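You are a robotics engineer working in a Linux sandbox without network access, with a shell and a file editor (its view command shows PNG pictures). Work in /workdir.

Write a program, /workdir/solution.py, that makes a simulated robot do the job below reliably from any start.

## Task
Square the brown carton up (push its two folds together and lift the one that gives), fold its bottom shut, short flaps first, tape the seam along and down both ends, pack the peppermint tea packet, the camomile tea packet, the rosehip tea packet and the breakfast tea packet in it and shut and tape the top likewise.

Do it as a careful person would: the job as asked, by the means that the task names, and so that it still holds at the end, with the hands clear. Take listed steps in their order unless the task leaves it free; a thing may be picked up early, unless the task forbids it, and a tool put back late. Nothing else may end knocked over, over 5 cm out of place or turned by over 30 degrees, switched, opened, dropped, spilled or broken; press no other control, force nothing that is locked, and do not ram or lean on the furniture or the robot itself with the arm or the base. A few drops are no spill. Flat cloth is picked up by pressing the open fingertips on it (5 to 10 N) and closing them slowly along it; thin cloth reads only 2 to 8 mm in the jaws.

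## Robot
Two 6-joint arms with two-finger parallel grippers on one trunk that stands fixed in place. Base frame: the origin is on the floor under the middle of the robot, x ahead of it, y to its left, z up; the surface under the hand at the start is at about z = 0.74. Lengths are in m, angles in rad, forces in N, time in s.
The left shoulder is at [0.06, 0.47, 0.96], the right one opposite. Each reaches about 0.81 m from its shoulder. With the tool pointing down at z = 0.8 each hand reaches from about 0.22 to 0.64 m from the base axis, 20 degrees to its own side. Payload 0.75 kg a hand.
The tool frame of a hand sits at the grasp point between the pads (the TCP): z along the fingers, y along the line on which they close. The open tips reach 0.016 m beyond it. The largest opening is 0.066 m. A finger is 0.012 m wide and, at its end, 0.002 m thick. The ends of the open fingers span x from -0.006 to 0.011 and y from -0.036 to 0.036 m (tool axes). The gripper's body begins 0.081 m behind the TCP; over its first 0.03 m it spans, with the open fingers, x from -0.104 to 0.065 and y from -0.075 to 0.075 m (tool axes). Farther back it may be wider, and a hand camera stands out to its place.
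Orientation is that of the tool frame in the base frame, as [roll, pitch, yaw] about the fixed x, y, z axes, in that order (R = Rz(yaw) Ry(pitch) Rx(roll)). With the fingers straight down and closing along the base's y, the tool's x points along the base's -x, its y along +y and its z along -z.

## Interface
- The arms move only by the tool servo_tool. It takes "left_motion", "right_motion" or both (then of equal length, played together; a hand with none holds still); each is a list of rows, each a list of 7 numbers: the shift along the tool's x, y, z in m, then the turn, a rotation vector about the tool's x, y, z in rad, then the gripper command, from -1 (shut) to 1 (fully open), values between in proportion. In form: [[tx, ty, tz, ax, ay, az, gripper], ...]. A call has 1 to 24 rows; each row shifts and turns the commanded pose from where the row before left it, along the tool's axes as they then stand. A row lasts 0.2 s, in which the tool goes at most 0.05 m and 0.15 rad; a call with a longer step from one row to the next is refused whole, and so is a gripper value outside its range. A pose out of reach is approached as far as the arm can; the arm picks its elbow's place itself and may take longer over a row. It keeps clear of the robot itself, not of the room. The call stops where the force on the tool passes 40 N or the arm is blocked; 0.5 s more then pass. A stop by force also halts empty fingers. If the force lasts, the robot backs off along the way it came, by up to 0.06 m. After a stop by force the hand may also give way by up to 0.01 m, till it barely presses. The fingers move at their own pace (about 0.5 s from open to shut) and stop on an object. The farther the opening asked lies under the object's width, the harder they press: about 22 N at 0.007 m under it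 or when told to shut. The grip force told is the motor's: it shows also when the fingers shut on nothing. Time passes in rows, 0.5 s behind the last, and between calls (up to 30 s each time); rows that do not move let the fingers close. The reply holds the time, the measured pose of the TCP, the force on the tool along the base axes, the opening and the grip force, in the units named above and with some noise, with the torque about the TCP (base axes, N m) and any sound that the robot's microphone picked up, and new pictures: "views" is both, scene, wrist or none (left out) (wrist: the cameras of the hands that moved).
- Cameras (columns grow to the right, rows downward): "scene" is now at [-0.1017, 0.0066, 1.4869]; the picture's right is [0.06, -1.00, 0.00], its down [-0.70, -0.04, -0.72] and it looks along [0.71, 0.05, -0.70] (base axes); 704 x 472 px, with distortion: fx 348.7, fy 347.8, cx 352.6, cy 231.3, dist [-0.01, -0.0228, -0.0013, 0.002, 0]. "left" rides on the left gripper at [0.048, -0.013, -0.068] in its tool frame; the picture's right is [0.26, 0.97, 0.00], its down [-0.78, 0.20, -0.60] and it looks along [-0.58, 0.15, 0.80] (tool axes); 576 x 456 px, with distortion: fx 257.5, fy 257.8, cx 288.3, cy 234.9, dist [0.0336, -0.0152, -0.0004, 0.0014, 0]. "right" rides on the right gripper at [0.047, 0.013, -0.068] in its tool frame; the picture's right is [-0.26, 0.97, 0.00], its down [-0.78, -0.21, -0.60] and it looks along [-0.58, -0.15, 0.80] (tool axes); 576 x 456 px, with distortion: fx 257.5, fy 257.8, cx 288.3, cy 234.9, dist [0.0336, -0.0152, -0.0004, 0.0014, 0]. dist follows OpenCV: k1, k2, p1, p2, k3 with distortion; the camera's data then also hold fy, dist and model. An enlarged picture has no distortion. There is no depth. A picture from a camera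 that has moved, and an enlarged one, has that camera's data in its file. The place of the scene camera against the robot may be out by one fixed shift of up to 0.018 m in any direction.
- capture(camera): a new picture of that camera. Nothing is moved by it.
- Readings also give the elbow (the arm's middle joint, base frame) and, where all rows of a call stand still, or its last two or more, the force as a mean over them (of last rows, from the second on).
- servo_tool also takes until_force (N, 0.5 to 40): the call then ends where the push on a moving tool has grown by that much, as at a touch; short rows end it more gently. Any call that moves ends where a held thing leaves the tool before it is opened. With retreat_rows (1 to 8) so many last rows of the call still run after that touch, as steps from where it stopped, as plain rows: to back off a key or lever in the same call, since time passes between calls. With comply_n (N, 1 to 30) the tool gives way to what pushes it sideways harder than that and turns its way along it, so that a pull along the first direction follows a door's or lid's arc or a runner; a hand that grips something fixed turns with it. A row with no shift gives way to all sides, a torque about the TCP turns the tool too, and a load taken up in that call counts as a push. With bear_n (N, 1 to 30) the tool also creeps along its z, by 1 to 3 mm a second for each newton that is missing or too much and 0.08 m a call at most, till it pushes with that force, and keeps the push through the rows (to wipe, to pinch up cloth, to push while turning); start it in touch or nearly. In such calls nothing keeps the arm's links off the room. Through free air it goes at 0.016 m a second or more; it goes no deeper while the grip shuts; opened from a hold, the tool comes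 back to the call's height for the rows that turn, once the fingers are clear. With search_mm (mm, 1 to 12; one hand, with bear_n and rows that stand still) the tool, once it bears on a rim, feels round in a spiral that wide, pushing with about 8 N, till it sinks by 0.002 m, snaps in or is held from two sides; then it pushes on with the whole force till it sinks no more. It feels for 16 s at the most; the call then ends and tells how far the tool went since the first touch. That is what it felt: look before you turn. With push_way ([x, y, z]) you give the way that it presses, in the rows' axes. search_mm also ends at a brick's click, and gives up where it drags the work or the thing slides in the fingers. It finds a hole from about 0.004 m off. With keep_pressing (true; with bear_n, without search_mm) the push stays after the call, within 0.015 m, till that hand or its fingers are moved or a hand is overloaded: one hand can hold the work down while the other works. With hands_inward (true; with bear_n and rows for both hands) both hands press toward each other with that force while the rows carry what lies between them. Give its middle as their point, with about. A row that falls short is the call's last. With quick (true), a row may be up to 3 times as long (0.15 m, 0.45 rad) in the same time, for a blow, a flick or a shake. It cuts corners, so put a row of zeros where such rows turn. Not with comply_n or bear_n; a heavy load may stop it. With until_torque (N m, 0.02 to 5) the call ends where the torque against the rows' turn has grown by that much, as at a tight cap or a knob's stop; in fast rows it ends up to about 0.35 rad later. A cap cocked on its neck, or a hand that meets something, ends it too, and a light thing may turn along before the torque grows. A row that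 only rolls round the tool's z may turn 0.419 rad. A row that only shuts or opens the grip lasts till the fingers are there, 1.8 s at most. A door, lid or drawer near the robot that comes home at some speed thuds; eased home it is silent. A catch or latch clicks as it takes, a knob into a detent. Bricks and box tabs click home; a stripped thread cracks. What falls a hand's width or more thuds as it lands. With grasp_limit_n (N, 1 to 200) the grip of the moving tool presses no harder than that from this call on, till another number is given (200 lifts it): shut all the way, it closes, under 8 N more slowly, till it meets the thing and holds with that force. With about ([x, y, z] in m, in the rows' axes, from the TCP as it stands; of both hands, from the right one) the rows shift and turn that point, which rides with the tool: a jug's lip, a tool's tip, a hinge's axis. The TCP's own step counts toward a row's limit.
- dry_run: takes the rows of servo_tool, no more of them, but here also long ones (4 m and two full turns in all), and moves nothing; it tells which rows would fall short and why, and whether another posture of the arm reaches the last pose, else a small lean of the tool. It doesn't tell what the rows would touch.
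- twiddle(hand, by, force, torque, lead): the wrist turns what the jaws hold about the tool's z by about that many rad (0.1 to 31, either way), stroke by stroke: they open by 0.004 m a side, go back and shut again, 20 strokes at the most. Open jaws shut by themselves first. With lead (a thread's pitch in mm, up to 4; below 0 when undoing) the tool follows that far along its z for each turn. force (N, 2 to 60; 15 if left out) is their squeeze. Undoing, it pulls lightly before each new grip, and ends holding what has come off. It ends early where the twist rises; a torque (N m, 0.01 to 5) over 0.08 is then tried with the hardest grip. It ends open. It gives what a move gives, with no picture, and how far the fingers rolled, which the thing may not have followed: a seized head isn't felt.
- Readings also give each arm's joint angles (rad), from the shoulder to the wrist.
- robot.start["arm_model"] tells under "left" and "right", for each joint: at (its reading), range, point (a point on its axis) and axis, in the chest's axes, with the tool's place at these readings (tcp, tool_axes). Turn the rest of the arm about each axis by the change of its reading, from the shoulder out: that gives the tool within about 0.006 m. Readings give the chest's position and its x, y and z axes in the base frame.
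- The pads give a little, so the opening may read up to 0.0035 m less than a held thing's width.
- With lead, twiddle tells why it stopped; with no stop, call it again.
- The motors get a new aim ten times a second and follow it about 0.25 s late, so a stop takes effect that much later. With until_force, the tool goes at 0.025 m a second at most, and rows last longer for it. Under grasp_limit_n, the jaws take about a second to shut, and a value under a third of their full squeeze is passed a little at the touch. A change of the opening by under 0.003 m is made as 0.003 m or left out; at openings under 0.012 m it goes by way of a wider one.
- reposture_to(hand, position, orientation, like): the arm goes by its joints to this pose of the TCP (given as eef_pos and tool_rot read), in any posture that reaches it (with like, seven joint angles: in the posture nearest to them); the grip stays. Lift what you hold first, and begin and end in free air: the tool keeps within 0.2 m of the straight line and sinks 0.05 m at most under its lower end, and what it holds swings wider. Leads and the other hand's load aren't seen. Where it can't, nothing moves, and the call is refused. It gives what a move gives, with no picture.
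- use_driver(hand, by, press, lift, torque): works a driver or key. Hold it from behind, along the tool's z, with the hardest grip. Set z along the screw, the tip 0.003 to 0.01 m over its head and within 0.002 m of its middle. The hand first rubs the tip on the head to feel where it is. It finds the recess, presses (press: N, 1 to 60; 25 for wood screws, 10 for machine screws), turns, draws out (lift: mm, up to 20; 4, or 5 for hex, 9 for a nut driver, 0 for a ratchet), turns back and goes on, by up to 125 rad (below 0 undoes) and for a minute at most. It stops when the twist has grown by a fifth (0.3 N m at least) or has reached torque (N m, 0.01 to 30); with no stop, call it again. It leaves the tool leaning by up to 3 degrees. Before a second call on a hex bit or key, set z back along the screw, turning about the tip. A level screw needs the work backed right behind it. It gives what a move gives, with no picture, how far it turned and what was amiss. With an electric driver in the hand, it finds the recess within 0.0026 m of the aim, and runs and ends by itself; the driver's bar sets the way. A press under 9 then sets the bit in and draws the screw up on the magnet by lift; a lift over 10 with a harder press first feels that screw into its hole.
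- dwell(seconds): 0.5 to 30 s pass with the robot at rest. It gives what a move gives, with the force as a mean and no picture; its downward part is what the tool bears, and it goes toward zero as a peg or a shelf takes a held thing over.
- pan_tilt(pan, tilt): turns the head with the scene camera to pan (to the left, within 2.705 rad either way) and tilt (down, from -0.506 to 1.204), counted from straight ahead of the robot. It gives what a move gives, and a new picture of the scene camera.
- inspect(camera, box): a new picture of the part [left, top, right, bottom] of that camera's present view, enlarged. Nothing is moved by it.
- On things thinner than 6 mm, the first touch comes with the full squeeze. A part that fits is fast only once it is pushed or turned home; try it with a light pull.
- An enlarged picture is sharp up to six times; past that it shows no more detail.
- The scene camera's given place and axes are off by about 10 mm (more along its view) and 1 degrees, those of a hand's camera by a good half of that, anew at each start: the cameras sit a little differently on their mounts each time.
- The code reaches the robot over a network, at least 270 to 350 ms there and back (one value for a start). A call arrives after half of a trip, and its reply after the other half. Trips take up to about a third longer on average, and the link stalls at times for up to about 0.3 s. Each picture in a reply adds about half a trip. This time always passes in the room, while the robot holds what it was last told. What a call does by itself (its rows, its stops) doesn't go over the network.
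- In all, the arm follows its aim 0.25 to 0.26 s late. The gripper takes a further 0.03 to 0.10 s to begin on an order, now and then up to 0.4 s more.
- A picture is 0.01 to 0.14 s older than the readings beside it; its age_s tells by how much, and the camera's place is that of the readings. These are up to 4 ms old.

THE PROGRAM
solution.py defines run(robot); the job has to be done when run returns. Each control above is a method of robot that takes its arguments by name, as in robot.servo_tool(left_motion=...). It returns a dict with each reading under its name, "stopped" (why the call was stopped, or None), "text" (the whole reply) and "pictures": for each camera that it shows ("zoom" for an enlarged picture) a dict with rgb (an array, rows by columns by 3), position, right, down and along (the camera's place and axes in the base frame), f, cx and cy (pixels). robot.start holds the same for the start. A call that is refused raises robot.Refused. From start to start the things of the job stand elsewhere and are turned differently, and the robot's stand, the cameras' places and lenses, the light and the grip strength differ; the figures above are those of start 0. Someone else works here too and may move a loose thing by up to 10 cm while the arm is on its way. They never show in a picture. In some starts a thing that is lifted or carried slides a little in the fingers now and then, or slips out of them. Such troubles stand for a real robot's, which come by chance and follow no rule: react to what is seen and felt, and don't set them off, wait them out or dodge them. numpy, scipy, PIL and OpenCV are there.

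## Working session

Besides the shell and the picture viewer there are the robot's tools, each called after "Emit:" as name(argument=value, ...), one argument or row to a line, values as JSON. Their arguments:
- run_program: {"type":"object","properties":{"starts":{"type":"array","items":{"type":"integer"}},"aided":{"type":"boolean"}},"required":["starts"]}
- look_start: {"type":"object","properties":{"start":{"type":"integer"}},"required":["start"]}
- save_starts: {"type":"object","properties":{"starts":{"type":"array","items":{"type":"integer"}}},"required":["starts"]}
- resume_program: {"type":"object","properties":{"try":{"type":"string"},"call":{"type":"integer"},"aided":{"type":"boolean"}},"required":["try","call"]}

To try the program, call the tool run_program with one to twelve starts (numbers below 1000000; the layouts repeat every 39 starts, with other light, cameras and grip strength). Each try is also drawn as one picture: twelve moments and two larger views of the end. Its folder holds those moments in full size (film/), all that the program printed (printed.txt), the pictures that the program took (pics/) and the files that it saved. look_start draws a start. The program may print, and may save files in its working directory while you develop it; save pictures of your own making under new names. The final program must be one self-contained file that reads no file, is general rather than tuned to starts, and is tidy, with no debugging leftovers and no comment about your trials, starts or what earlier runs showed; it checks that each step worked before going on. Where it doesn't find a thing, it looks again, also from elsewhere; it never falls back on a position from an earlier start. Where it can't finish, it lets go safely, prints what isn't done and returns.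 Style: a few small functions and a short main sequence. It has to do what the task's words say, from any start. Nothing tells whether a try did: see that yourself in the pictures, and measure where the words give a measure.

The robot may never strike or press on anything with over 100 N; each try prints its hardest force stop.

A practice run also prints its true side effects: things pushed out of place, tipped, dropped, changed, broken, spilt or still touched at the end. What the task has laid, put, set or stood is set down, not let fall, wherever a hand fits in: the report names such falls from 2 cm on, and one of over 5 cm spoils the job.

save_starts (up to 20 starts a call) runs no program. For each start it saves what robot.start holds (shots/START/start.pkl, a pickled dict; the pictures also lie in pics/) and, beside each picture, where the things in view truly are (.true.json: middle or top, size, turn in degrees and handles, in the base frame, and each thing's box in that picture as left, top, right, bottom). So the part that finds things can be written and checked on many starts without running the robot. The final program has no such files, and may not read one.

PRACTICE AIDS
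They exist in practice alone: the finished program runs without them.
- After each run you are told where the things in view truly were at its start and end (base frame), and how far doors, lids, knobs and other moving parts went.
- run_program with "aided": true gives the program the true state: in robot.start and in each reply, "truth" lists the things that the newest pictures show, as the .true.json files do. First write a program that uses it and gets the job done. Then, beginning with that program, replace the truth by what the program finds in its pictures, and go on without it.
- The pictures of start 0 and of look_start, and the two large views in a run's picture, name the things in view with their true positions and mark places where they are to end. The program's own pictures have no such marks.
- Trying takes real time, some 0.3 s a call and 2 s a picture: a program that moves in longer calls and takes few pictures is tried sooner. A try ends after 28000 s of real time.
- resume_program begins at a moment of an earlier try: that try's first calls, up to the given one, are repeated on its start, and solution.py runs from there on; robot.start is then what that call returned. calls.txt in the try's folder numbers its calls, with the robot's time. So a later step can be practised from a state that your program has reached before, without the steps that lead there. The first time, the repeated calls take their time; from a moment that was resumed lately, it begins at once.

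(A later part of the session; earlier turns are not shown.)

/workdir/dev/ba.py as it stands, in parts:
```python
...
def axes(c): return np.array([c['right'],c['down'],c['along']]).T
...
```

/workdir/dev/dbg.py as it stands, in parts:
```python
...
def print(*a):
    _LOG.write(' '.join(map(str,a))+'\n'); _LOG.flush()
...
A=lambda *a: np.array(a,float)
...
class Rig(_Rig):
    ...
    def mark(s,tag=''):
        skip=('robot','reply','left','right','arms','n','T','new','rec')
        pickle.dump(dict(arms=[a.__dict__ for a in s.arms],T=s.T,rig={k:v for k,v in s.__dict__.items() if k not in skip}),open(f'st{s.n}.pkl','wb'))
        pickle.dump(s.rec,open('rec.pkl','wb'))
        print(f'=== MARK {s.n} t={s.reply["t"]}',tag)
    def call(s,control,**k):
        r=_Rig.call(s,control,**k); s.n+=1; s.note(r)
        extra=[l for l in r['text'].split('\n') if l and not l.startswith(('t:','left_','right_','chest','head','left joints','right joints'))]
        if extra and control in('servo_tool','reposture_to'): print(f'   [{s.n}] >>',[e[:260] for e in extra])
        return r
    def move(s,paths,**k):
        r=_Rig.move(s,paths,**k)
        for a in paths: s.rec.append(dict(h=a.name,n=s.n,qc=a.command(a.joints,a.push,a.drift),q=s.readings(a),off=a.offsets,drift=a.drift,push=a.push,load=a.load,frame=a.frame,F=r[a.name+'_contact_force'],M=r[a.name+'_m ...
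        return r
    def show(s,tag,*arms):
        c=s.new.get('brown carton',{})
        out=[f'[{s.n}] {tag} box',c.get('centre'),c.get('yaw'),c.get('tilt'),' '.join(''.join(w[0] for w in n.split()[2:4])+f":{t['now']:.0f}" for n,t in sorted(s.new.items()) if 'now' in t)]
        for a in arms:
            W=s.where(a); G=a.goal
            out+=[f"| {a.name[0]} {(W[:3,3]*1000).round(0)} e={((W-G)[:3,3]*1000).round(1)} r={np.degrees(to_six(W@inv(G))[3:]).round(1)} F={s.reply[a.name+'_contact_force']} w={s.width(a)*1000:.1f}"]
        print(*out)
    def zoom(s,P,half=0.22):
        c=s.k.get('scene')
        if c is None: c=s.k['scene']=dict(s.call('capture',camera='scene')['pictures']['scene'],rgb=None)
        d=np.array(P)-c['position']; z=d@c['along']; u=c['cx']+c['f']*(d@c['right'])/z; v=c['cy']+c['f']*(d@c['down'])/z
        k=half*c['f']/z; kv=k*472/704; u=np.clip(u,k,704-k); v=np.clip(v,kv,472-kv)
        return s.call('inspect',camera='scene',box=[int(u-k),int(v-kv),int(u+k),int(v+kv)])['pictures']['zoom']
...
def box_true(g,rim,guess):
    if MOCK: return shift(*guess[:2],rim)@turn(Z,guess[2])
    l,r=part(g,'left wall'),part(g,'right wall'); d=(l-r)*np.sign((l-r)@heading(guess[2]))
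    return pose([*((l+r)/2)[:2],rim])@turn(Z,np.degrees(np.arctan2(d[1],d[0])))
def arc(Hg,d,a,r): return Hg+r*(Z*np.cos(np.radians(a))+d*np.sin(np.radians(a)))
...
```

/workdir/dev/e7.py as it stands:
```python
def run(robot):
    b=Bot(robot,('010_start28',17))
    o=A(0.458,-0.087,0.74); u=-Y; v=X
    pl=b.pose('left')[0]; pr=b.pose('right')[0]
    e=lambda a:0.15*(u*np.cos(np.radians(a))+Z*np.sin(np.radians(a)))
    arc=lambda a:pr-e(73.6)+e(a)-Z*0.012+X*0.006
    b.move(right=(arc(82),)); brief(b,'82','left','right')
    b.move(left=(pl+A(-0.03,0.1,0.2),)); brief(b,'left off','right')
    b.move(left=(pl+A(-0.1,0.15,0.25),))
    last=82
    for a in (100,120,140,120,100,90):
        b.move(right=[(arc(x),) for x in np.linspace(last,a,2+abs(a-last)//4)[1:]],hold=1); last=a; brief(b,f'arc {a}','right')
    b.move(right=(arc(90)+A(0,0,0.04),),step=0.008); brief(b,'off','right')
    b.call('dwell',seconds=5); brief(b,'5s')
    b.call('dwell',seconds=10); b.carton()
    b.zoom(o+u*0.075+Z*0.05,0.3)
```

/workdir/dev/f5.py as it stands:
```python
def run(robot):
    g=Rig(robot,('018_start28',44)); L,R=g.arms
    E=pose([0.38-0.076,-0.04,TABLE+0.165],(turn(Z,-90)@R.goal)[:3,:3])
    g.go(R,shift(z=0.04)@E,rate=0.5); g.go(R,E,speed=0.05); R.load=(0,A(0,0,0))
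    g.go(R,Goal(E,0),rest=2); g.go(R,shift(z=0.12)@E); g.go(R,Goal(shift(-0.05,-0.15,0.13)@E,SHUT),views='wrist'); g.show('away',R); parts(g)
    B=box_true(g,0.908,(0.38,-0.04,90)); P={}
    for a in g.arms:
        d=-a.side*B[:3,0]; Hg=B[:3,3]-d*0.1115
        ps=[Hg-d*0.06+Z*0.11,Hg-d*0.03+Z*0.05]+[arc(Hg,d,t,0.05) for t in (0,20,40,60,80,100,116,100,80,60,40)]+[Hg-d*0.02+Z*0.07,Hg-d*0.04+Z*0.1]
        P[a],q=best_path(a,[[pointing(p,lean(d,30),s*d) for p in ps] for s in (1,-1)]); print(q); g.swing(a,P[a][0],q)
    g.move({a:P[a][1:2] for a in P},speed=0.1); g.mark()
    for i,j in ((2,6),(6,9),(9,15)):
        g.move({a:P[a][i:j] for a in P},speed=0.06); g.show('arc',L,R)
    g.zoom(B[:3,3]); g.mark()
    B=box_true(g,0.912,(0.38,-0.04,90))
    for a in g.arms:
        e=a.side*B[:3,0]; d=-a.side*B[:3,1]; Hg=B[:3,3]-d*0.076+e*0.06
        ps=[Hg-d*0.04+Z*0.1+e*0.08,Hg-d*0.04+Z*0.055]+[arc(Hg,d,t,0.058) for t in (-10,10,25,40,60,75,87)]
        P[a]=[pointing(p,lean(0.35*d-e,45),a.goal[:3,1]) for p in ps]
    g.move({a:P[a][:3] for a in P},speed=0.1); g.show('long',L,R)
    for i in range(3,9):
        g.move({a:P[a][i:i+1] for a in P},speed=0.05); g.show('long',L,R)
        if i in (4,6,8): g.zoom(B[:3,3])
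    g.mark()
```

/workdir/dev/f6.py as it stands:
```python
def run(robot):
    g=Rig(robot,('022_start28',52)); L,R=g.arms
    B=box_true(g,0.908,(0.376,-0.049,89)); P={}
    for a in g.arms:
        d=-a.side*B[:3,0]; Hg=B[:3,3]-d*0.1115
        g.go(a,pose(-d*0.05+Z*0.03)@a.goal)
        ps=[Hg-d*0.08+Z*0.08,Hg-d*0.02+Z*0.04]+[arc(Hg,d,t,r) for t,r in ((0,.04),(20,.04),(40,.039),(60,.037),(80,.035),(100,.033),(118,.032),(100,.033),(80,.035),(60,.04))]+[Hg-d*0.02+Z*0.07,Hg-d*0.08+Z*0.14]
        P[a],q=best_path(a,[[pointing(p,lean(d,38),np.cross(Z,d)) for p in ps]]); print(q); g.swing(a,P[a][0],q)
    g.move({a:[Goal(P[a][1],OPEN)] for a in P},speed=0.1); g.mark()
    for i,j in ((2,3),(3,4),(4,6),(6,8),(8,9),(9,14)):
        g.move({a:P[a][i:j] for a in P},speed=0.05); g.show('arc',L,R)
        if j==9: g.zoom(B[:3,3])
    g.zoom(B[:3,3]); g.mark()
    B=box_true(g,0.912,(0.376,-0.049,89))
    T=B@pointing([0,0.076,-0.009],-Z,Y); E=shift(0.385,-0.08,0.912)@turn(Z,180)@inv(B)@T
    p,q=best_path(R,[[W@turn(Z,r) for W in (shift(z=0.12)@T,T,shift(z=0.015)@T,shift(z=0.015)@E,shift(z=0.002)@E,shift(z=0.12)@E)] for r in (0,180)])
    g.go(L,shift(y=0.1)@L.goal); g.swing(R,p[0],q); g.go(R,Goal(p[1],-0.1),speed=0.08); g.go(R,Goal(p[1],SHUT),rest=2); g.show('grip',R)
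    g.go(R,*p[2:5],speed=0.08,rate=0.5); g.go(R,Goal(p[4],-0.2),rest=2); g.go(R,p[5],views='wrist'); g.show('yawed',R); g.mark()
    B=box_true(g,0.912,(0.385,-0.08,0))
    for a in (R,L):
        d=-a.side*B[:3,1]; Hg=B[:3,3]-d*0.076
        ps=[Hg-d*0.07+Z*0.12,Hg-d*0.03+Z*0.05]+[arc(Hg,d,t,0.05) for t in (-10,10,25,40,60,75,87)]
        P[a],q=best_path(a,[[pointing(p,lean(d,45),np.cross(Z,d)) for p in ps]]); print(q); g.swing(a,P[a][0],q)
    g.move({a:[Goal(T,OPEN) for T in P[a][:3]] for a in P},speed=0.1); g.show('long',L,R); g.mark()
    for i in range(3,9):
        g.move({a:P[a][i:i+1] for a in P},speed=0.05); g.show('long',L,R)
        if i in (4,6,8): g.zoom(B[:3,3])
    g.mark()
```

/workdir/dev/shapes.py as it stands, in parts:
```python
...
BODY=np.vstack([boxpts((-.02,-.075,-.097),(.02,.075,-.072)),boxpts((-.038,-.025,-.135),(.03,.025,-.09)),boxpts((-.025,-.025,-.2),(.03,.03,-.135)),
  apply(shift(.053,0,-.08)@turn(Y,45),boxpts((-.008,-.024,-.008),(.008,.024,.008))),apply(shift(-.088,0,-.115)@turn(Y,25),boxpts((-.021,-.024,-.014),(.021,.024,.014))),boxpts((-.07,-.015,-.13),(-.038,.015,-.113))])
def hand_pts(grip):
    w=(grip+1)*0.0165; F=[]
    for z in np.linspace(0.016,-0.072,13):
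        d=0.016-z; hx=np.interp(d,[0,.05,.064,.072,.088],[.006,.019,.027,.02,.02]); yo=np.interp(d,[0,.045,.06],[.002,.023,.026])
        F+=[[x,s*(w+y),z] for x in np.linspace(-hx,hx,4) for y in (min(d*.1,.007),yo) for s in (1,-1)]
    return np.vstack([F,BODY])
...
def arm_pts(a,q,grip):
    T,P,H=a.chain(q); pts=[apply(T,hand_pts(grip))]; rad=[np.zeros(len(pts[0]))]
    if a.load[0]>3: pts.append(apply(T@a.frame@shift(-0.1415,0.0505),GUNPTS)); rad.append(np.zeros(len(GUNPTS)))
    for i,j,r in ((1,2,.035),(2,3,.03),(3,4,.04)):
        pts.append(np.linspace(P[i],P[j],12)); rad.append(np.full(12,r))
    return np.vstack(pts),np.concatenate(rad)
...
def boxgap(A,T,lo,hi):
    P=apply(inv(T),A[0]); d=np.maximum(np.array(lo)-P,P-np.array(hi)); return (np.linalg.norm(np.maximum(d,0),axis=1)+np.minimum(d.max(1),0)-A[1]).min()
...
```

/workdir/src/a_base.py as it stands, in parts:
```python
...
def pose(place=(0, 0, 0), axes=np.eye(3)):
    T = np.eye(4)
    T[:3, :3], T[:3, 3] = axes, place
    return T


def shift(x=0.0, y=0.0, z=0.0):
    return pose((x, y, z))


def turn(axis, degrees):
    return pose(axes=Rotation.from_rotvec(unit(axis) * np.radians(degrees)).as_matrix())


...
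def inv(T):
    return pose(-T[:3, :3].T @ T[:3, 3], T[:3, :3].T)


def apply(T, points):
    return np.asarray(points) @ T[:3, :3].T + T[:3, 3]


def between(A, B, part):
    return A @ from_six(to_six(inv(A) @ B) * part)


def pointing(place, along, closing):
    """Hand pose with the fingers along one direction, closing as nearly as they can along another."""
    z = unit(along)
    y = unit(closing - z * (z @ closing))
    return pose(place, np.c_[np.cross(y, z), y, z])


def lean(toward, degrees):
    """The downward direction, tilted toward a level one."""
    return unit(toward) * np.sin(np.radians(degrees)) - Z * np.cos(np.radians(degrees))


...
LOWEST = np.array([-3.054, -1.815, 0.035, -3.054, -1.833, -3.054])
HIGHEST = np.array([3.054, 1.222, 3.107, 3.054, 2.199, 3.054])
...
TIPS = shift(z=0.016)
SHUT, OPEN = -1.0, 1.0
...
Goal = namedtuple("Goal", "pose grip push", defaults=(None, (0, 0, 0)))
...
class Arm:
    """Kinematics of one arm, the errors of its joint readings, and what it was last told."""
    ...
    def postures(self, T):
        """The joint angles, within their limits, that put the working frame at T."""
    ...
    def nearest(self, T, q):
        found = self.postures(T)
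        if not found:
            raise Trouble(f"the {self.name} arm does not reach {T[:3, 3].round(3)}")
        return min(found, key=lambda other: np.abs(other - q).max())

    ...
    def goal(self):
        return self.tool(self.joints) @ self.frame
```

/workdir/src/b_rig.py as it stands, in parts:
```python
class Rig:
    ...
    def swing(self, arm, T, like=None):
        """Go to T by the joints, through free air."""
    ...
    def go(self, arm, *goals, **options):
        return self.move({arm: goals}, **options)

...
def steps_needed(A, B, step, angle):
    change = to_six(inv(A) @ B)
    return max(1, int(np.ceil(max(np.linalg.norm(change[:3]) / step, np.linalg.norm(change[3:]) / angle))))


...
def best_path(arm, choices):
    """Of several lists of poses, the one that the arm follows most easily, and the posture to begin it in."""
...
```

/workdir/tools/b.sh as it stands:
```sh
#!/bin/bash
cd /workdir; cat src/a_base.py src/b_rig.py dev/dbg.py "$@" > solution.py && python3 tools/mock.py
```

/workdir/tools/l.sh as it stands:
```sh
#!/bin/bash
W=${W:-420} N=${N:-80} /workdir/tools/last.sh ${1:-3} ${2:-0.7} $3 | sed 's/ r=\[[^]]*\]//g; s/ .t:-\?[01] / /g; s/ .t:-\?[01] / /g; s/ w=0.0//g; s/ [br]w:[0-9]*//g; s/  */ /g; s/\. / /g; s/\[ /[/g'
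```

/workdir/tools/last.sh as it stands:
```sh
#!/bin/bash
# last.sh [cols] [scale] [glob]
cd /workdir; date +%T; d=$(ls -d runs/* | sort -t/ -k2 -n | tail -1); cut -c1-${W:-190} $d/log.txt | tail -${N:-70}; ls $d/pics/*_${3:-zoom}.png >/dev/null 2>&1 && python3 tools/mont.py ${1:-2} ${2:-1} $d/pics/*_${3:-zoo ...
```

View /tmp/m.png

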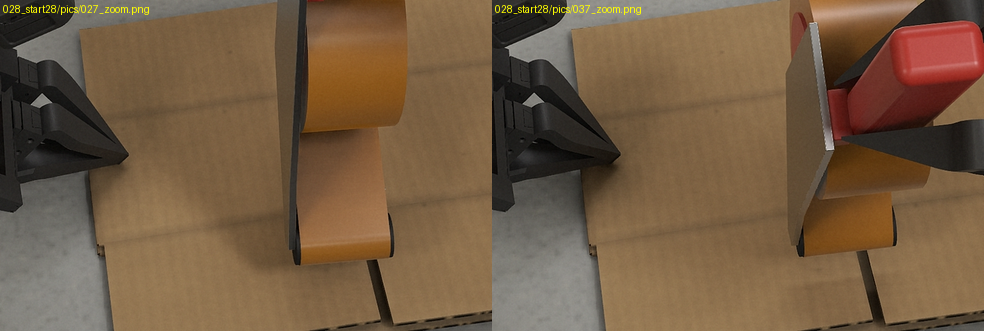

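```bash
cd /workdir
cat > dev/h1.py <<'E'
UNDER=0.016
def fold_path(Hg,d,s):
    """edge phase then face phase; s=+1: tool y points down/outward"""
    def edge(t,lam,up=0,back=0,o=UNDER):
        return pointing(arc(Hg,d,t,0.076)+Z*up-d*back,lean(d,lam),s*Z)@shift(0,s*(0.002+0.466*o),o)
    face=lambda t,r,lam: pointing(arc(Hg,d,t,r)+arc(0,d,t-90,0.003),lean(d,lam),s*Z)
    f=lambda t,rad,tan: arc(0,d,t,-rad)+arc(0,d,t+90,tan)
    return [Goal(edge(0,70,0.03,0.03)),Goal(edge(0,70,0.01)),Goal(edge(0,70),push=f(0,7,0)),Goal(edge(15,67),push=f(15,7,2.6)),Goal(edge(35,62),push=f(35,5,2.6)),Goal(edge(55,55),push=f(55,2.5,2.6)),
            Goal(edge(62,52,o=0.002),push=f(62,2,2.6)),Goal(face(72,0.058,46),push=f(72,2,3.4)),Goal(face(90,0.046,38),push=f(90,1,4.5)),Goal(face(105,0.042,32),push=f(105,0,5)),Goal(face(118,0.04,27),push=(0,0,-7)),
            Goal(face(95,0.042,32),push=(0,0,-2)),Goal(face(65,0.045,35)),Goal(face(20,0.07,40)),Goal(face(-30,0.13,40))]
def run(robot):
    g=Rig(robot,('022_start28',52)); L,R=g.arms
    B=box_true(g,0.908,(0.376,-0.049,89)); P={}
    g.move({a:[pose(a.side*B[:3,0]*0.06+Z*0.06)@a.goal] for a in g.arms},views='scene')
    for a in (R,L):
        B=box_true(g,0.908,(0.376,-0.049,89))
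        d=-a.side*B[:3,0]; Hg=B[:3,3]-d*0.1115
        ch={s:fold_path(Hg,d,s) for s in (1,-1)}; ps={s:[x.pose for x in ch[s]] for s in ch}
        p,q=best_path(a,list(ps.values())); P[a]=ch[1 if p is ps[1] else -1]; print(q); g.swing(a,p[0],q)
        for i,j in ((1,3),(3,5),(5,6),(6,8),(8,9),(9,11)):
            g.go(a,*P[a][i:j],speed=0.05,views='scene' if j==11 else 'none'); g.show(f'fold {j}',a)
            if j in (6,11): g.zoom(B[:3,3])
        g.mark()
    g.go(L,*P[L][11:],speed=0.06); g.show('out',L); g.call('dwell',seconds=20); g.show('dwelt',R); g.go(R,*P[R][11:],speed=0.06); g.show('out',R); g.zoom(B[:3,3]); g.mark()
E
tools/b.sh dev/h1.py
```

```text
mock ok
```

```bash
cd /workdir && cat >> dev/h1.py <<'E'
    B=box_true(g,0.912,(0.376,-0.049,89))
    T=B@pointing([0,0.076,-0.009],-Z,Y); E=shift(0.385,-0.06,0.912)@turn(Z,170)@inv(B)@T
    p,q=best_path(R,[[W@turn(Z,r) for W in (shift(z=0.12)@T,T,shift(z=0.015)@T,shift(z=0.015)@E,shift(z=0.002)@E,shift(z=0.12)@E)] for r in (0,180)])
    g.go(L,shift(y=0.1)@L.goal); g.swing(R,p[0],q); g.go(R,Goal(p[0],-0.1),rest=1); g.go(R,p[1],speed=0.08); g.go(R,Goal(p[1],SHUT),rest=2); g.show('grip',R)
    g.go(R,*p[2:5],speed=0.08,rate=0.5); g.go(R,Goal(p[4],-0.2),rest=2); g.go(R,p[5],views='both'); g.show('yawed',R); g.mark()
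    B=box_true(g,0.912,(0.385,-0.06,-10))
    for a in (R,L):
        d=-a.side*B[:3,1]; Hg=B[:3,3]-d*0.076
        ch={s:fold_path(Hg,d,s) for s in (1,-1)}; ps={s:[x.pose for x in ch[s][:9]] for s in ch}
        p,q=best_path(a,list(ps.values())); P[a]=ch[1 if p is ps[1] else -1]; print(q); a.grip=SHUT; g.swing(a,p[0],q)
    for i,j in ((1,3),(3,4),(4,5),(5,6)):
        g.move({a:P[a][i:j] for a in P},speed=0.05); g.show(f'long {j}',L,R)
    g.zoom(B[:3,3]); g.mark()
E
tools/b.sh dev/h1.py
```

```text
line [416] move {'arms': 26}
line [416] move {'arms': 1}
mock ok
```

```bash
cd /workdir && sed -i 's/((1,3),(3,4),(4,5),(5,6))/((1,3),(3,4),(4,5))/' dev/h1.py && tools/b.sh dev/h1.py
```

```text
line [416] move {'arms': 26}
mock ok
```

Emit:
resume_program(
  try="022_start28",
  call=52,
  aided=true,
)

```text
start 28: the program ran to its end; ended at 195 s after 37 calls; force stops 0; side effects: tea carton back bottom is still touched; tea carton front bottom is still touched; picture: runs/029_start28/film.png
truly, at the start (base frame, m): brown carton middle [0.438, -0.094, 0.742], turned -89.0 degrees; peppermint tea packet middle [0.347, 0.184, 0.759], turned -4.0 degrees; brown carton inside top [0.396, -0.094, 0.818], turned -89.0 degrees; camomile tea packet middle [0.47, 0.312, 0.759], turned -43.0 degrees; rosehip tea packet middle [0.492, 0.157, 0.759], turned 72.0 degrees; breakfast tea packet middle [0.655, 0.24, 0.759], turned -165.0 degrees; brown carton left bottom flap middle [0.355, -0.06, 0.748], turned to 0.0 degrees (shut 90.0, open 0.0); brown carton front bottom flap middle [0.352, -0.095, 0.742], turned to 0.0 degrees (shut 90.0, open 0.0); brown carton left wall middle [0.438, -0.058, 0.748], turned to 2.0 degrees (shut 90.0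, open 0.0); brown carton back bottom flap middle [0.355, -0.245, 0.751], turned to 0.0 degrees (shut 90.0, open 0.0); brown carton back wall middle [0.442, -0.243, 0.751], turned to 178.0 degrees (shut 90.0, open 0.0); brown carton left top flap middle [0.52, -0.057, 0.748], turned to 0.0 degrees (shut 90.0, open 0.0); brown carton front top flap middle [0.525, -0.092, 0.742], turned to 0.0 degrees (shut 90.0, open 0.0); brown carton back top flap middle [0.528, -0.242, 0.751], turned to 0.0 degrees (shut 90.0, open 0.0)
truly, at the end (base frame, m): brown carton middle [0.415, 0.032, 0.861], turned 168.0 degrees; peppermint tea packet middle [0.347, 0.184, 0.759], turned -4.0 degrees; brown carton inside top [0.399, -0.042, 0.904], turned 168.0 degrees; camomile tea packet middle [0.47, 0.312, 0.759], turned -43.0 degrees; rosehip tea packet middle [0.5, 0.158, 0.759], turned 79.0 degrees; breakfast tea packet middle [0.655, 0.24, 0.759], turned -165.0 degrees; brown carton back bottom flap middle [0.378, -0.107, 0.949], turned to 11.6 degrees (shut 90.0, open 0.0); brown carton front bottom flap middle [0.416, 0.034, 0.947], turned to 0.1 degrees (shut 90.0, open 0.0); brown carton left bottom flap middle [0.472, -0.056, 0.923], turned to 63.4 degrees (shut 90.0, open 0.0); brown carton right bottom flap middle [0.287, -0.017, 0.945], turned to 1.4 degrees (shut 90.0, open 0.0); brown carton back wall middle [0.376, -0.116, 0.863], turned to 92.9 degrees (shut 90.0, open 0.0); brown carton right wall middle [0.286, -0.018, 0.862], turned to 87.1 degrees (shut 90.0, open 0.0); brown carton left wall middle [0.505, -0.065, 0.862], turned to 87.1 degrees (shut 90.0, open 0.0); brown carton front top flap middle [0.413, 0.02, 0.776], turned to 17.0 degrees (shut 90.0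, open 0.0); brown carton back top flap middle [0.375, -0.122, 0.777], turned to -6.9 degrees (shut 90.0, open 0.0); brown carton right top flap middle [0.286, -0.02, 0.78], turned to -0.0 degrees (shut 90.0, open 0.0)
truly, parts that move: brown carton left bottom flap turns from 90 (shut) to 0 (open) degrees: 0 at the start, 0 to 108.1 on the way, 63.4 at the end; brown carton front bottom flap turns from 90 (shut) to 0 (open) degrees: 0 at the start, -4.2 to 12.5 on the way, 0.1 at the end; brown carton left wall turns from 90 (shut) to 0 (open) degrees: 2 at the start, 2 to 92.5 on the way, 87.1 at the end; brown carton back bottom flap turns from 90 (shut) to 0 (open) degrees: 0 at the start, 0 to 11.6 on the way, 11.6 at the end; brown carton back wall turns from 90 (shut) to 0 (open) degrees: 178 at the start, 87.4 to 178 on the way, 92.9 at the end; brown carton left top flap turns from 90 (shut) to 0 (open) degrees: 0 at the start, 0 to 0 on the way, 0 at the end; brown carton front top flap turns from 90 (shut) to 0 (open) degrees: 0 at the start, -0.2 to 17 on the way, 17 at the end; brown carton back top flap turns from 90 (shut) to 0 (open) degrees: 0 at the start, -6.9 to 1.5 on the way, -6.9 at the end
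```

```bash
cd /workdir && tools/l.sh 3 0.6
```

```text
02:45:54
[0.296 0.051 2.104 1.43 1.127 -0.497]
[55] fold 3 box [0.447, -0.067, 0.864] 88.0 90 bb:0 fb:1 lb:1 lw:82 rb:-0 | r [374 -142 987.] e=[-0.8 0.6 -0.7] F=[-0.1, -0.8, 10.0]
[56] fold 5 box [0.447, -0.067, 0.864] 88.0 90 bb:0 fb:-2 lb:34 lw:82 rb:-0 | r [380 -101 973.] e=[4.5 -2.3 1.8] F=[-3.7, -3.3, 6.7]
[57] fold 6 box [0.446, -0.063, 0.864] 88.0 90 bb:0 fb:-4 lb:53 lw:84 rb:-0 | r [379 -81 954.] e=[3 -1 3.4] F=[-3.5, -3.2, 5.5]
[59] fold 8 box [0.448, -0.093, 0.884] 85.0 91 bb:0 bt:2 fb:-2 lb:80 lw:87 rb:-0 | r [375 -108 929.] e=[-0.5 -1.3 0.1] F=[4.2, 2.6, 1.5]
[60] fold 9 box [0.447, -0.104, 0.889] 84.0 91 bb:0 bt:2 fb:-2 lb:95 lw:88 rb:-0 | r [374 -115 910.] e=[-0.6 -0.8 -0.8] F=[-4.1, -2.0, 2.6]
[61] fold 11 box [0.444, -0.11, 0.892] 86.0 91 bb:0 fb:-0 lb:108 lw:87 rb:-0 | r [373 -125 890.] e=[-2.2 -1.2 -1.9] F=[-4.8, -1.5, 3.6]
=== MARK 62 t=124.5 
[0.631 0.283 1.775 1.495 0.904 -0.354]
[64] fold 3 box [0.443, -0.109, 0.891] 87.0 91 bb:0 fb:0 lb:108 lw:87 rb:0 | l [376 1 977.] e=[-1 2.8 -10.2] F=[1.1, 0.9, 4.7]
[65] fold 5 box [0.458, -0.137, 0.885] 91.0 89 bb:0 fb:12 ft:6 lb:103 lw:92 rb:2 | l [386 -35 963.] e=[10.3 11.2 -8 ] F=[-8.7, 16.5, 4.7]
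[66] fold 6 box [0.456, -0.163, 0.873] 96.0 90 bb:0 fb:12 ft:3 lb:103 lw:92 rb:2 | l [373 -59 938.] e=[-1.1 5.8 -12.4] F=[-7.8, 12.9, 0.3]
[68] fold 8 box [0.439, -0.171, 0.864] 93.0 90 bb:0 fb:1 lb:66 lw:91 rb:2 | l [374 -34 915.] e=[-1.5 4.2 -13.8] F=[2.6, -4.0, -1.7]
[69] fold 9 box [0.439, -0.171, 0.864] 93.0 90 bb:0 fb:1 lb:66 lw:91 rb:2 | l [375 -26 903.] e=[-0.5 4.1 -8.2] F=[-5.0, 5.6, -0.4]
[70] fold 11 box [0.439, -0.171, 0.864] 93.0 90 bb:0 fb:1 lb:66 lw:91 rb:2 | l [374 -16 881.] e=[-2.7 4.6 -11 ] F=[-5.1, 6.0, 0.0]
=== MARK 71 t=138.7 
[72] out box [0.439, -0.171, 0.864] 93.0 90 bb:0 fb:1 lb:66 lw:91 rb:1 | l [381 83 1016.] e=[-0.1 -0.4 -3.1] F=[4.9, -5.2, 0.1]
[73] dwelt box [0.439, -0.171, 0.864] 93.0 90 bb:0 fb:1 lb:66 lw:91 rb:1 | r [376 -126 888.] e=[1 -2.4 -4.1] F=[0.4, -0.8, 4.5]
[74] out box [0.439, -0.171, 0.864] 93.0 90 bb:0 fb:1 lb:63 lw:91 rb:1 | r [374 -228 1020.] e=[0.5 0.1 0.5] F=[5.6, 2.1, 0.7]
=== MARK 75 t=168.9 
[80] grip box [0.437, -0.179, 0.866] 94.0 91 bb:-0 fb:1 lb:63 lw:88 rb:1 | r [293 -176 903.] e=[-0.9 0.6 0.5] F=[-1.0, -0.8, 3.1] w=2.6
[83] yawed box [0.404, 0.007, 0.864] 169.0 90 bb:-0 fb:1 lb:63 lw:88 rb:1 | r [374 -138 1020.] e=[2.4 -2.8 -3 ] F=[-0.7, 0.2, -2.6] w=26.6
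=== MARK 83 t=185.2 
[0.411 -0.01 2.165 1.571 0.901 -0.478]
[0.571 0.418 1.546 1.37 1.084 -0.272]
[86] long 3 box [0.404, 0.007, 0.864] 169.0 90 bb:1 fb:1 lb:63 lw:88 rb:1 | l [401 -3 990.] e=[-0 1.7 -1.8] F=[0.2, 2.6, 9.8] | r [381 -118 991.] e=[-0.5 0.4 0 ] F=[1.3, -0.1, 8.9]
[87] long 4 box [0.409, 0.011, 0.864] 168.0 90 bb:9 bt:-2 fb:2 ft:3 lb:63 lw:88 rb:1 | l [408 -15 989.] e=[10.6 9 1.4] F=[-3.9, 9.6, 9.1] | r [387 -102 990.] e=[2.3 -3.3 2.2] F=[-7.2, -9.1, 10.4]
[88] long 5 box [0.415, 0.032, 0.861] 168.0 89 bb:12 bt:-7 fb:0 ft:17 lb:63 lw:87 rb:1 | l [396 -42 966.] e=[2 5.7 -9.3] F=[-5.7, 8.1, 2.1] | r [392 -75 988.] e=[3 0.1 12.9] F=[-8.7, -8.8, 13.3]
=== MARK 89 t=194.8 
```

View /tmp/m.png

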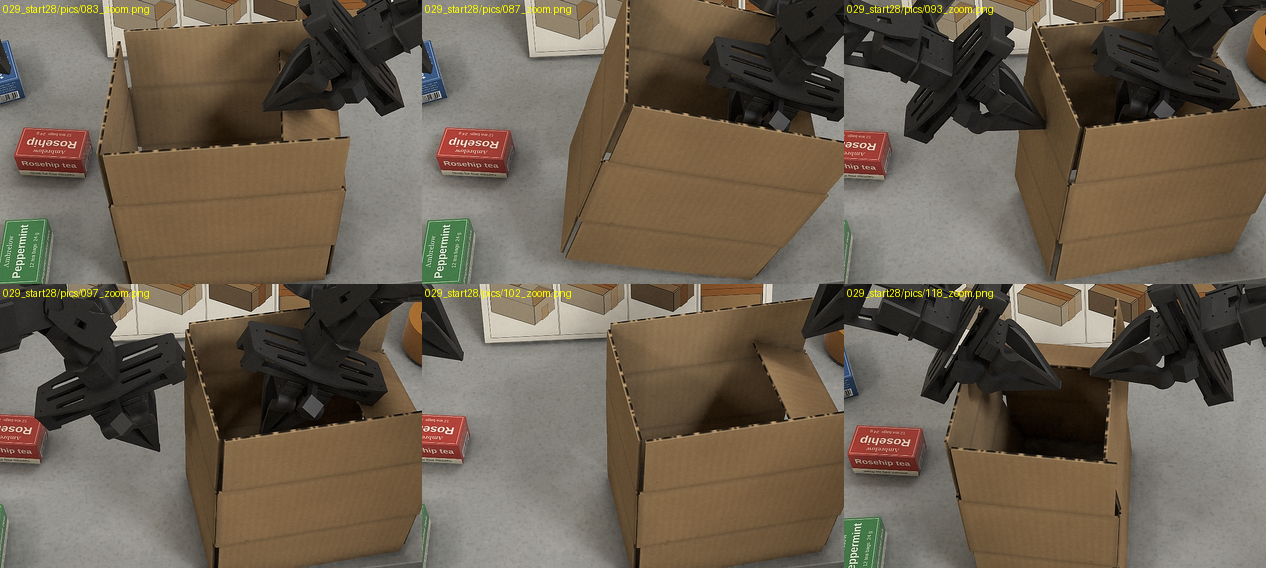

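```bash
cd /workdir
cat >> dev/shapes.py <<'E'
def panels(B,ang):
    """B at short hinge level; ang = (+x,-x,+y,-y) flap angles"""
    out={}
    for n,yaw,dist,half,z,t in (('+x',0,.1115,.071,0,ang[0]),('-x',180,.1115,.071,0,ang[1]),('+y',90,.076,.11,.004,ang[2]),('-y',270,.076,.11,.004,ang[3])):
        H=B@turn(Z,yaw)@shift(dist,0,z); out['wall'+n]=(H,(-.002,-half,-.09),(.002,half,0)); out['flap'+n]=(H@turn(Y,-t),(-.002,-half,0),(.002,half,.076))
    return out
def expect(g,B,ang,tag=''):
    bad={}
    for a in g.arms:
        P,r=arm_pts(a,a.joints,a.grip); nf=len(hand_pts(0))-len(BODY)
        for n,b in panels(B,ang).items():
            d=boxgap((P[nf:],r[nf:]),*b); f=boxgap((P[80:nf],r[80:nf]),*b)
            if d<0.008: bad[a.name[0]+' body '+n]=round(d*1000)
            if f<0.003: bad[a.name[0]+' finger '+n]=round(f*1000)
    if bad: builtins.print('expect',tag,ang,bad)
E
cat >> dev/dbg.py <<'E'
def expect(*a): pass
def choose(a,choices):
    ps=[[x.pose if isinstance(x,Goal) else x for x in c] for c in choices]; p,q=best_path(a,ps)
    i=[k for k,x in enumerate(ps) if x is p][0]; print('   choice',a.name,i,q); return choices[i],q
E
cat > dev/h2.py <<'E'
def hinge(B,yaw,along=0):
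    """frame on a hinge: x inward, z up"""
    return B@turn(Z,yaw+180)@(shift(-.1115,along,0) if yaw%180==0 else shift(-.076,along,.004))
def on_edge(H,t,lam,skew,s,up=0,o=0.016):
    return H@shift(z=up)@turn(Y,t)@shift(z=0.076)@turn(Y,65-lam-t)@turn(Z,skew)@pointing((0,0,0),lean(X,65),s*Z)@shift(0,s*(0.002+0.466*o),o)
def on_face(H,t,r,axes,up=0): return pose(apply(H@turn(Y,t),(-0.003,0,r))+Z*up,axes[:3,:3])
def edge_force(H,t,M): return (H@turn(Y,t))[:3,:3]@A(M/0.076*min(1,t/10),0,-min(7,M/0.076/np.tan(np.radians(max(t,1)))))
def edge_fold(H,ts,skew,s,M,drop=0.27):
    return [Goal(on_edge(H,0,70,skew,s,0.04)),Goal(on_edge(H,0,70,skew,s,0.01))]+[Goal(on_edge(H,t,70-drop*t,skew,s),push=edge_force(H,t,M)) for t in ts]
def run(robot):
    g=Rig(robot,('018_start28',44)); L,R=g.arms; S=(0.39,-0.05,-30)
    E=shift(S[0],S[1],-0.058)@turn(Z,S[2])@shift(-0.40,0.08)@R.goal
    g.go(R,shift(z=0.04)@E,rate=0.5); g.go(R,E,speed=0.05); R.load=(0,A(0,0,0))
    g.go(R,Goal(E,0),rest=2); g.go(R,shift(z=0.12)@E); g.go(R,Goal(shift(0,-0.15,0.13)@E,SHUT),views='both'); g.show('away',R); L.grip=SHUT; g.go(L,L.goal)
    for a,yaw in ((R,0),(L,180)):
        B=box_true(g,0.908,S); H=hinge(B,yaw)
        P,q=choose(a,[edge_fold(H,(0,15,35,55,78),k,s,0.2)+[Goal(on_edge(H,t,49,k,s,up)) for t,up in ((60,0),(40,0.003),(25,0.04))] for s in (1,-1) for k in (-30,)])
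        g.swing(a,P[0].pose,q); g.go(a,*P[1:7],speed=0.05); g.show('fold',a); expect(g,B,(78,0,0,0) if a is R else (43,78,0,0)); g.zoom(B[:3,3])
        g.go(a,*P[7:],speed=0.05,views='scene'); g.show('out',a)
    g.mark(); B=box_true(g,0.908,S); HR,HL,H1=hinge(B,0,-0.05),hinge(B,180,-0.01),hinge(B,90,0.058)
    ts=((30,0.055),(40,0.004),(55,0),(75,0),(93,0)); F=lambda t:(0,0,-max(0,t-43)/50*3.7)
    PR,q=choose(R,[[Goal(pose(B[:3,1]*0.019)@on_face(HR,t,0.054,B@pointing(Z,lean(-X,10),s*Y),up),0.15,F(t)) for t,up in ts] for s in (1,-1)][:1]); g.swing(R,PR[0].pose,q)
    PL,q=choose(L,[[Goal(on_face(HL,t,0.05,B@pointing(Z,lean(X,40),s*Z),up),SHUT,F(t)) for t,up in ts] for s in (1,-1)]); g.swing(L,PL[0].pose,q)
    g.move({R:PR[:1],L:PL[:1]},rest=2); g.move({R:PR[1:],L:PL[1:]},speed=0.05); g.show('held',L,R); expect(g,B,(93,93,0,0)); g.zoom(B[:3,3]); g.mark()
    T=pose(B[:3,1]*0.007)@R.goal; g.go(R,Goal(T,SHUT,R.push),rest=3); g.show('pinch',L,R)
    for t in (15,30,45): g.go(R,Goal(H1@turn(Y,t+3)@inv(H1)@T,SHUT,(0,0,-7)),rate=0.3); g.show('tilt',R); expect(g,B,(93,93,t,0))
    g.zoom(B[:3,3]); g.mark()
    H1=hinge(B,90,-0.06); ax=pointing(Z,lean(-B[:3,1]+0.6*B[:3,0],50),L.goal[:3,1])
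    g.go(L,L.goal@shift(z=-0.08),speed=0.08); g.show('left off',L)
    g.go(L,on_face(H1,-10,0.09,ax),on_face(H1,30,0.055,ax)); g.go(L,Goal(on_face(H1,45,0.055,ax),push=(0,0,-6)),speed=0.04); g.show('left on',L); expect(g,B,(93,85,45,0))
    g.go(R,Goal(R.goal,-0.6),rest=2); g.go(R,R.goal@shift(z=-0.11),speed=0.08); g.show('right off',R); g.zoom(B[:3,3])
    g.go(L,*[Goal(on_face(H1,t,0.055,ax),push=(0,0,-f)) for t,f in ((60,6.3),(75,5.6),(90,9))],speed=0.05,views='scene'); g.show('left down',L); expect(g,B,(90,90,90,0)); g.mark()
    B=box_true(g,0.908,S); H2=hinge(B,270,-0.05)
    P,q=choose(R,[edge_fold(H2,(0,15,35,55,75,89),0,s,0.3,0.1) for s in (1,-1)]); g.go(R,Goal(R.goal,SHUT)); g.swing(R,P[0].pose,q); g.go(R,*P[1:],speed=0.05); g.show('second',R); expect(g,B,(90,90,90,90)); g.zoom(B[:3,3]); g.mark()
E
tools/b.sh dev/h2.py; grep choice /tmp/mock/log.txt
```

```text
line [402] move {'r_leaflet': -7}
expect  (78, 0, 0, 0) {'r body wall+x': 7, 'r body flap+x': 6, 'r body flap-y': -2}
Traceback (most recent call last):
  File "/workdir/tools/mock.py", line 40, in <module>
    try: run(Fake()); builtins.print('mock ok')
  File "/workdir/solution.py", line 401, in run
    P,q=choose(a,[edge_fold(H,(0,15,35,55,78),k,s,0.2)+[Goal(on_edge(H,t,49,k,s,up)) for t,up in ((60,0),(40,0.003),(25,0.04))] for s in (1,-1) for k in (-30,)])
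  File "/workdir/solution.py", line 383, in choose
    ps=[[x.pose if isinstance(x,Goal) else x for x in c] for c in choices]; p,q=best_path(a,ps)
  File "/workdir/solution.py", line 297, in best_path
    raise Trouble(f"the {arm.name} arm finds no way to {choices[0][-1][:3, 3].round(3)}")
Trouble: the left arm finds no way to [ 0.33  -0.026  1.014]

   choice right 0 [ 0.378  0.83   0.791  1.199  1.706 -0.059]
```

```bash
cd /workdir && cat > dev/scan1.py <<'E'
exec(open('src/a_base.py').read()); exec(open('src/b_rig.py').read())
np.set_printoptions(precision=2,suppress=True,linewidth=200)
def rate(arm,poses):
    best=None
    dense=[between(A,B,p) for A,B in zip(poses,poses[1:]+poses[-1:]) for p in np.linspace(0,1,steps_needed(A,B,0.02,0.1),endpoint=False)]
    for first in arm.postures(poses[0]):
        path=[first]
        try:
            for T in dense: path.append(arm.nearest(T,path[-1]))
        except Trouble: continue
        path=np.array(path); jump=np.abs(np.diff(path,axis=0)).max()
        if jump>0.6: continue
        room=min((path-LOWEST).min(),(HIGHEST-path).min(),np.abs(path[:,4]).min(),path[:,2].min()-0.37)
        if best is None or room>best[0]: best=(room,path)
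    return best
ROLLER=shift(0.1415,-0.0505)
def gp(B,x,z,t): return B@pose((x,0,z),np.c_[-Z,-X,Y])@turn(Z,t)
def tape(B): return [gp(B,-.15,-.05,-5),gp(B,-.125,-.05,-5),gp(B,-.125,.012,-5),gp(B,0.05,.012,10),gp(B,.125,.012,55),gp(B,.125,-.05,55),gp(B,.14,-.06,25)]
if __name__=='__main__':
  for name,side in (('right',-1),('left',1)):
    a=Arm(name,side)
    for s in (1,-1):
        a.frame=TIPS@inv(pointing([-0.034,-0.0165,-0.022],lean(X,35),s*Y))@ROLLER
        print(name,'cube','under' if s>0 else 'top'); hs=range(-180,180,15); print('          ',*[f'{h:4d}' for h in hs])
        for x,y in ((.38,0),(.38,-.06),(.38,-.14),(.38,-.22),(.44,-.14),(.44,-.22)):
            out=[]
            for h in hs:
                r=[rate(a,tape(shift(x,y*-side,z)@turn(Z,h))) for z in (.914,.843)]
                out.append('   .' if None in r else f'{min(k[0] for k in r)*100:4.0f}')
            print(f'{x:.2f} {y*-side:5.2f}',*out)
E
time python3 dev/scan1.py
```

```text
right cube under
           -180 -165 -150 -135 -120 -105  -90  -75  -60  -45  -30  -15    0   15   30   45   60   75   90  105  120  135  150  165
0.38  0.00    .    .    .    .    .    .    .    .    .    .    .    .    .    .    .    .    .    .    .    .    .    .    .    .
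0.38 -0.06    .    .    .    .    .    .    .    .    .    .    .    .    .    .    .    .    .    .    .    .    .    .    .    .
0.38 -0.14    .    .    .    .    .    .    .    .    .    .    .    .    .    .    .    .    .    .    .    .    .    .    .    .
0.38 -0.22    .    .    .    .    .    .    .    .    .    .    .    .    .    .    .    .    .    .    .    .    .    .    .    .
0.44 -0.14    .    .    .    .    .    .    .    .    .    .    .    .    .    .    .    .    .    .    .    .    .    .    .    .
0.44 -0.22    .    .    .    .    .    .    .    .    .    .    .    .    .    .    .    .    .    .    .    .    .    .    .    .
right cube top
           -180 -165 -150 -135 -120 -105  -90  -75  -60  -45  -30  -15    0   15   30   45   60   75   90  105  120  135  150  165
0.38  0.00    .    .    .    .    .    .    .    .    .    .    .    .    .    .    .    .    .    .    .    .    .    .   33   22
0.38 -0.06    .    .    .    .    .    .    .    .    .    .    .    .    .    .    .    .    .    .    .    .    .   27   27    .
0.38 -0.14    .    .    .    .    .    .    .    .    .    .    .    .    .    .    .    .    .    .    .    .   22   24    .    .
0.38 -0.22    .    .    .    .    .    .    .    .    .    .    .    .    .    .    .    .    .    .    .   15   24   24    .    .
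0.44 -0.14    .    .    .    .    .    .    .    .    .    .    .    .    .    .    .    .    .    .    .    .   25   26    .    .
0.44 -0.22    .    .    .    .    .    .    .    .    .    .    .    .    .    .    .    .    .    .    .   17   24    .    .    .
left cube under
           -180 -165 -150 -135 -120 -105  -90  -75  -60  -45  -30  -15    0   15   30   45   60   75   90  105  120  135  150  165
0.38  0.00    .    .    .    .    .    .    .    .    .    .    .    .    .    .    .    .    .    .    .    .    .    .    .    .
0.38  0.06    .    .    .    .    .    .    .    .    .    .    .    .    .    .    .    .    .    .    .    .    .    .    .    .
0.38  0.14    .    .    .    .    .    .    .    .    .    .    .    .    .    .    .    .    .    .    .    .    .    .    .    .
0.38  0.22    .    .    .    .    .    .    .    .    .    .    .    .    .    .    .    .    .    .    .    .    .    .    .    .
0.44  0.14    .    .    .    .    .    .    .    .    .    .    .    .    .    .    .    .    .    .    .    .    .    .    .    .
0.44  0.22    .    .    .    .    .    .    .    .    .    .    .    .    .    .    .    .    .    .    .    .    .    .    .    .
left cube top
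           -180 -165 -150 -135 -120 -105  -90  -75  -60  -45  -30  -15    0   15   30   45   60   75   90  105  120  135  150  165
0.38  0.00    .    .    .    .    .    .    .    .    .    .    .    .    .    .   24   31    .    .    .    .    .    .    .    .
0.38  0.06    .    .    .    .    .    .    .    .    .    .    .    .    .    .   27   27    .    .    .    .    .    .    .    .
0.38  0.14    .    .    .    .    .    .    .    .    .    .    .    .    .    .   23   24    .    .    .    .    .    .    .    .
0.38  0.22    .    .    .    .    .    .    .    .    .    .    .    .    .    .   17   25   24    .    .    .    .    .    .    .
0.44  0.14    .    .    .    .    .    .    .    .    .    .    .    .    .    .    .   26   25    .    .    .    .    .    .    .
0.44  0.22    .    .    .    .    .    .    .    .    .    .    .    .    .    .    .   23   24    .    .    .    .    .    .    .
real	0m4.718s
user	0m4.851s
sys	0m0.032s
```

```bash
cd /workdir && python3 - <<'E'
s=open('dev/h2.py').read()
s=s.replace("[edge_fold(H,(0,15,35,55,78),k,s,0.2)+[Goal(on_edge(H,t,49,k,s,up)) for t,up in ((60,0),(40,0.003),(25,0.04))] for s in (1,-1) for k in (-30,)]","[edge_fold(H,(0,15,35,55,78),k,s,0.2,0.05)+[Goal(on_edge(H,t,66,k,s,up)) for t,up in ((60,0),(40,0.003),(25,0.04))] for s in ((-1,) if a is R else (1,-1)) for k in ((-25,) if a is R else (0,10))]")
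open('dev/h2.py','w').write(s)
E
tools/b.sh dev/h2.py; grep choice /tmp/mock/log.txt
```

```text
expect  (78, 0, 0, 0) {'r body wall+x': -1, 'r body flap+x': -1, 'r finger flap+x': 1, 'r body flap-y': -1}
expect  (43, 78, 0, 0) {'l body wall-x': 5, 'l body flap-x': 6, 'l finger flap-x': 2, 'l body flap-y': 7}
Traceback (most recent call last):
  File "/workdir/tools/mock.py", line 40, in <module>
    try: run(Fake()); builtins.print('mock ok')
  File "/workdir/solution.py", line 406, in run
    PR,q=choose(R,[[Goal(pose(B[:3,1]*0.019)@on_face(HR,t,0.054,B@pointing(Z,lean(-X,10),s*Y),up),0.15,F(t)) for t,up in ts] for s in (1,-1)][:1]); g.swing(R,PR[0].pose,q)
  File "/workdir/solution.py", line 383, in choose
    ps=[[x.pose if isinstance(x,Goal) else x for x in c] for c in choices]; p,q=best_path(a,ps)
  File "/workdir/solution.py", line 297, in best_path
    raise Trouble(f"the {arm.name} arm finds no way to {choices[0][-1][:3, 3].round(3)}")
Trouble: the right arm finds no way to [ 0.474 -0.019  0.908]

   choice right 0 [ 0.383  0.934  0.596 -1.929 -1.813 -0.008]
   choice left 1 [ 1.42   0.263  1.766 -1.442  0.977  0.344]
```

```bash
cd /workdir && python3 - <<'E'
s=open('dev/h2.py').read()
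s=s.replace("S=(0.39,-0.05,-30)","S=(0.38,-0.13,-48)").replace("for s in ((-1,) if a is R else (1,-1)) for k in ((-25,) if a is R else (0,10))","for s in (1,-1) for k in (0,)").replace("0.2,0.05)","0.2,0.1)").replace("t,66,k","t,62,k")
open('dev/h2.py','w').write(s)
E
tools/b.sh dev/h2.py; grep choice /tmp/mock/log.txt
```

```text
line [402] move {'r_leaflet': 4}
expect  (93, 93, 0, 0) {'r body flap+y': 4}
expect  (93, 93, 15, 0) {'l body flap+y': 6, 'r body flap+y': 3, 'r finger flap+y': 0}
expect  (93, 93, 30, 0) {'l body flap+y': 3, 'r body flap+y': 3, 'r finger flap+y': 0}
expect  (93, 93, 45, 0) {'r body flap+x': 0, 'r body flap+y': 3, 'r finger flap+y': 0}
expect  (93, 85, 45, 0) {'r body flap+x': 0, 'r body flap+y': 3, 'r finger flap+y': 0}
expect  (90, 90, 90, 90) {'r body wall-y': 5, 'r body flap-y': 6, 'r finger flap-y': 1}
mock ok
   choice right 0 [ 0.228  0.688  1.06   1.102  1.969 -0.364]
   choice left 1 [ 1.26   0.247  1.791  1.365 -0.405  0.376]
   choice right 0 [0.573 0.81  0.42  0.184 1.933 1.475]
   choice left 0 [ 1.22   0.388  1.323 -0.341  0.798 -1.029]
   choice right 0 [ 0.677 -0.363  2.482 -0.26  -0.205  1.807]
```

```bash
cd /workdir && python3 - <<'E'
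s=open('dev/h2.py').read()
s=s.replace("S=(0.38,-0.13,-48)","S=(0.375,-0.14,-48)").replace("(93,0))","(89,0))").replace("93,","89,").replace("lean(X,40),s*Z),up),SHUT,F(t)) for t,up in ts] for s in (1,-1)]","lean(X,42),s*Z),up),SHUT,F(t)) for t,up in ts] for s in (-1,)]")
open('dev/h2.py','w').write(s)
E
tools/b.sh dev/h2.py; grep choice /tmp/mock/log.txt
```

```text
line [402] move {'r_leaflet': 8}
expect  (89, 89, 0, 0) {'l body flap-y': 6, 'r body flap+y': 7}
expect  (89, 89, 15, 0) {'l body flap-y': 6, 'r body flap+y': 7, 'r finger flap+y': 0}
expect  (89, 89, 30, 0) {'l body flap-y': 6, 'r body flap+y': 7, 'r finger flap+y': 0}
expect  (89, 89, 45, 0) {'l body flap-y': 6, 'r body flap+x': 2, 'r body flap+y': 7, 'r finger flap+y': 0}
line [414] move {'l_jump': np.float64(0.38)}
expect  (89, 85, 45, 0) {'r body flap+x': 2, 'r body flap+y': 7, 'r finger flap+y': 0}
expect  (90, 90, 90, 90) {'r body wall-y': 5, 'r body flap-y': 6, 'r finger flap-y': 1}
mock ok
   choice right 0 [ 0.211  0.658  1.112  1.087  1.973 -0.394]
   choice left 0 [ 1.28   0.271  1.755 -1.734  0.419  0.339]
   choice right 0 [0.563 0.713 0.602 0.179 1.852 1.448]
   choice left 0 [ 1.242  0.4    1.321 -0.389  0.767  2.165]
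   choice right 0 [ 0.653 -0.401  2.512 -0.379 -0.204  1.915]
```

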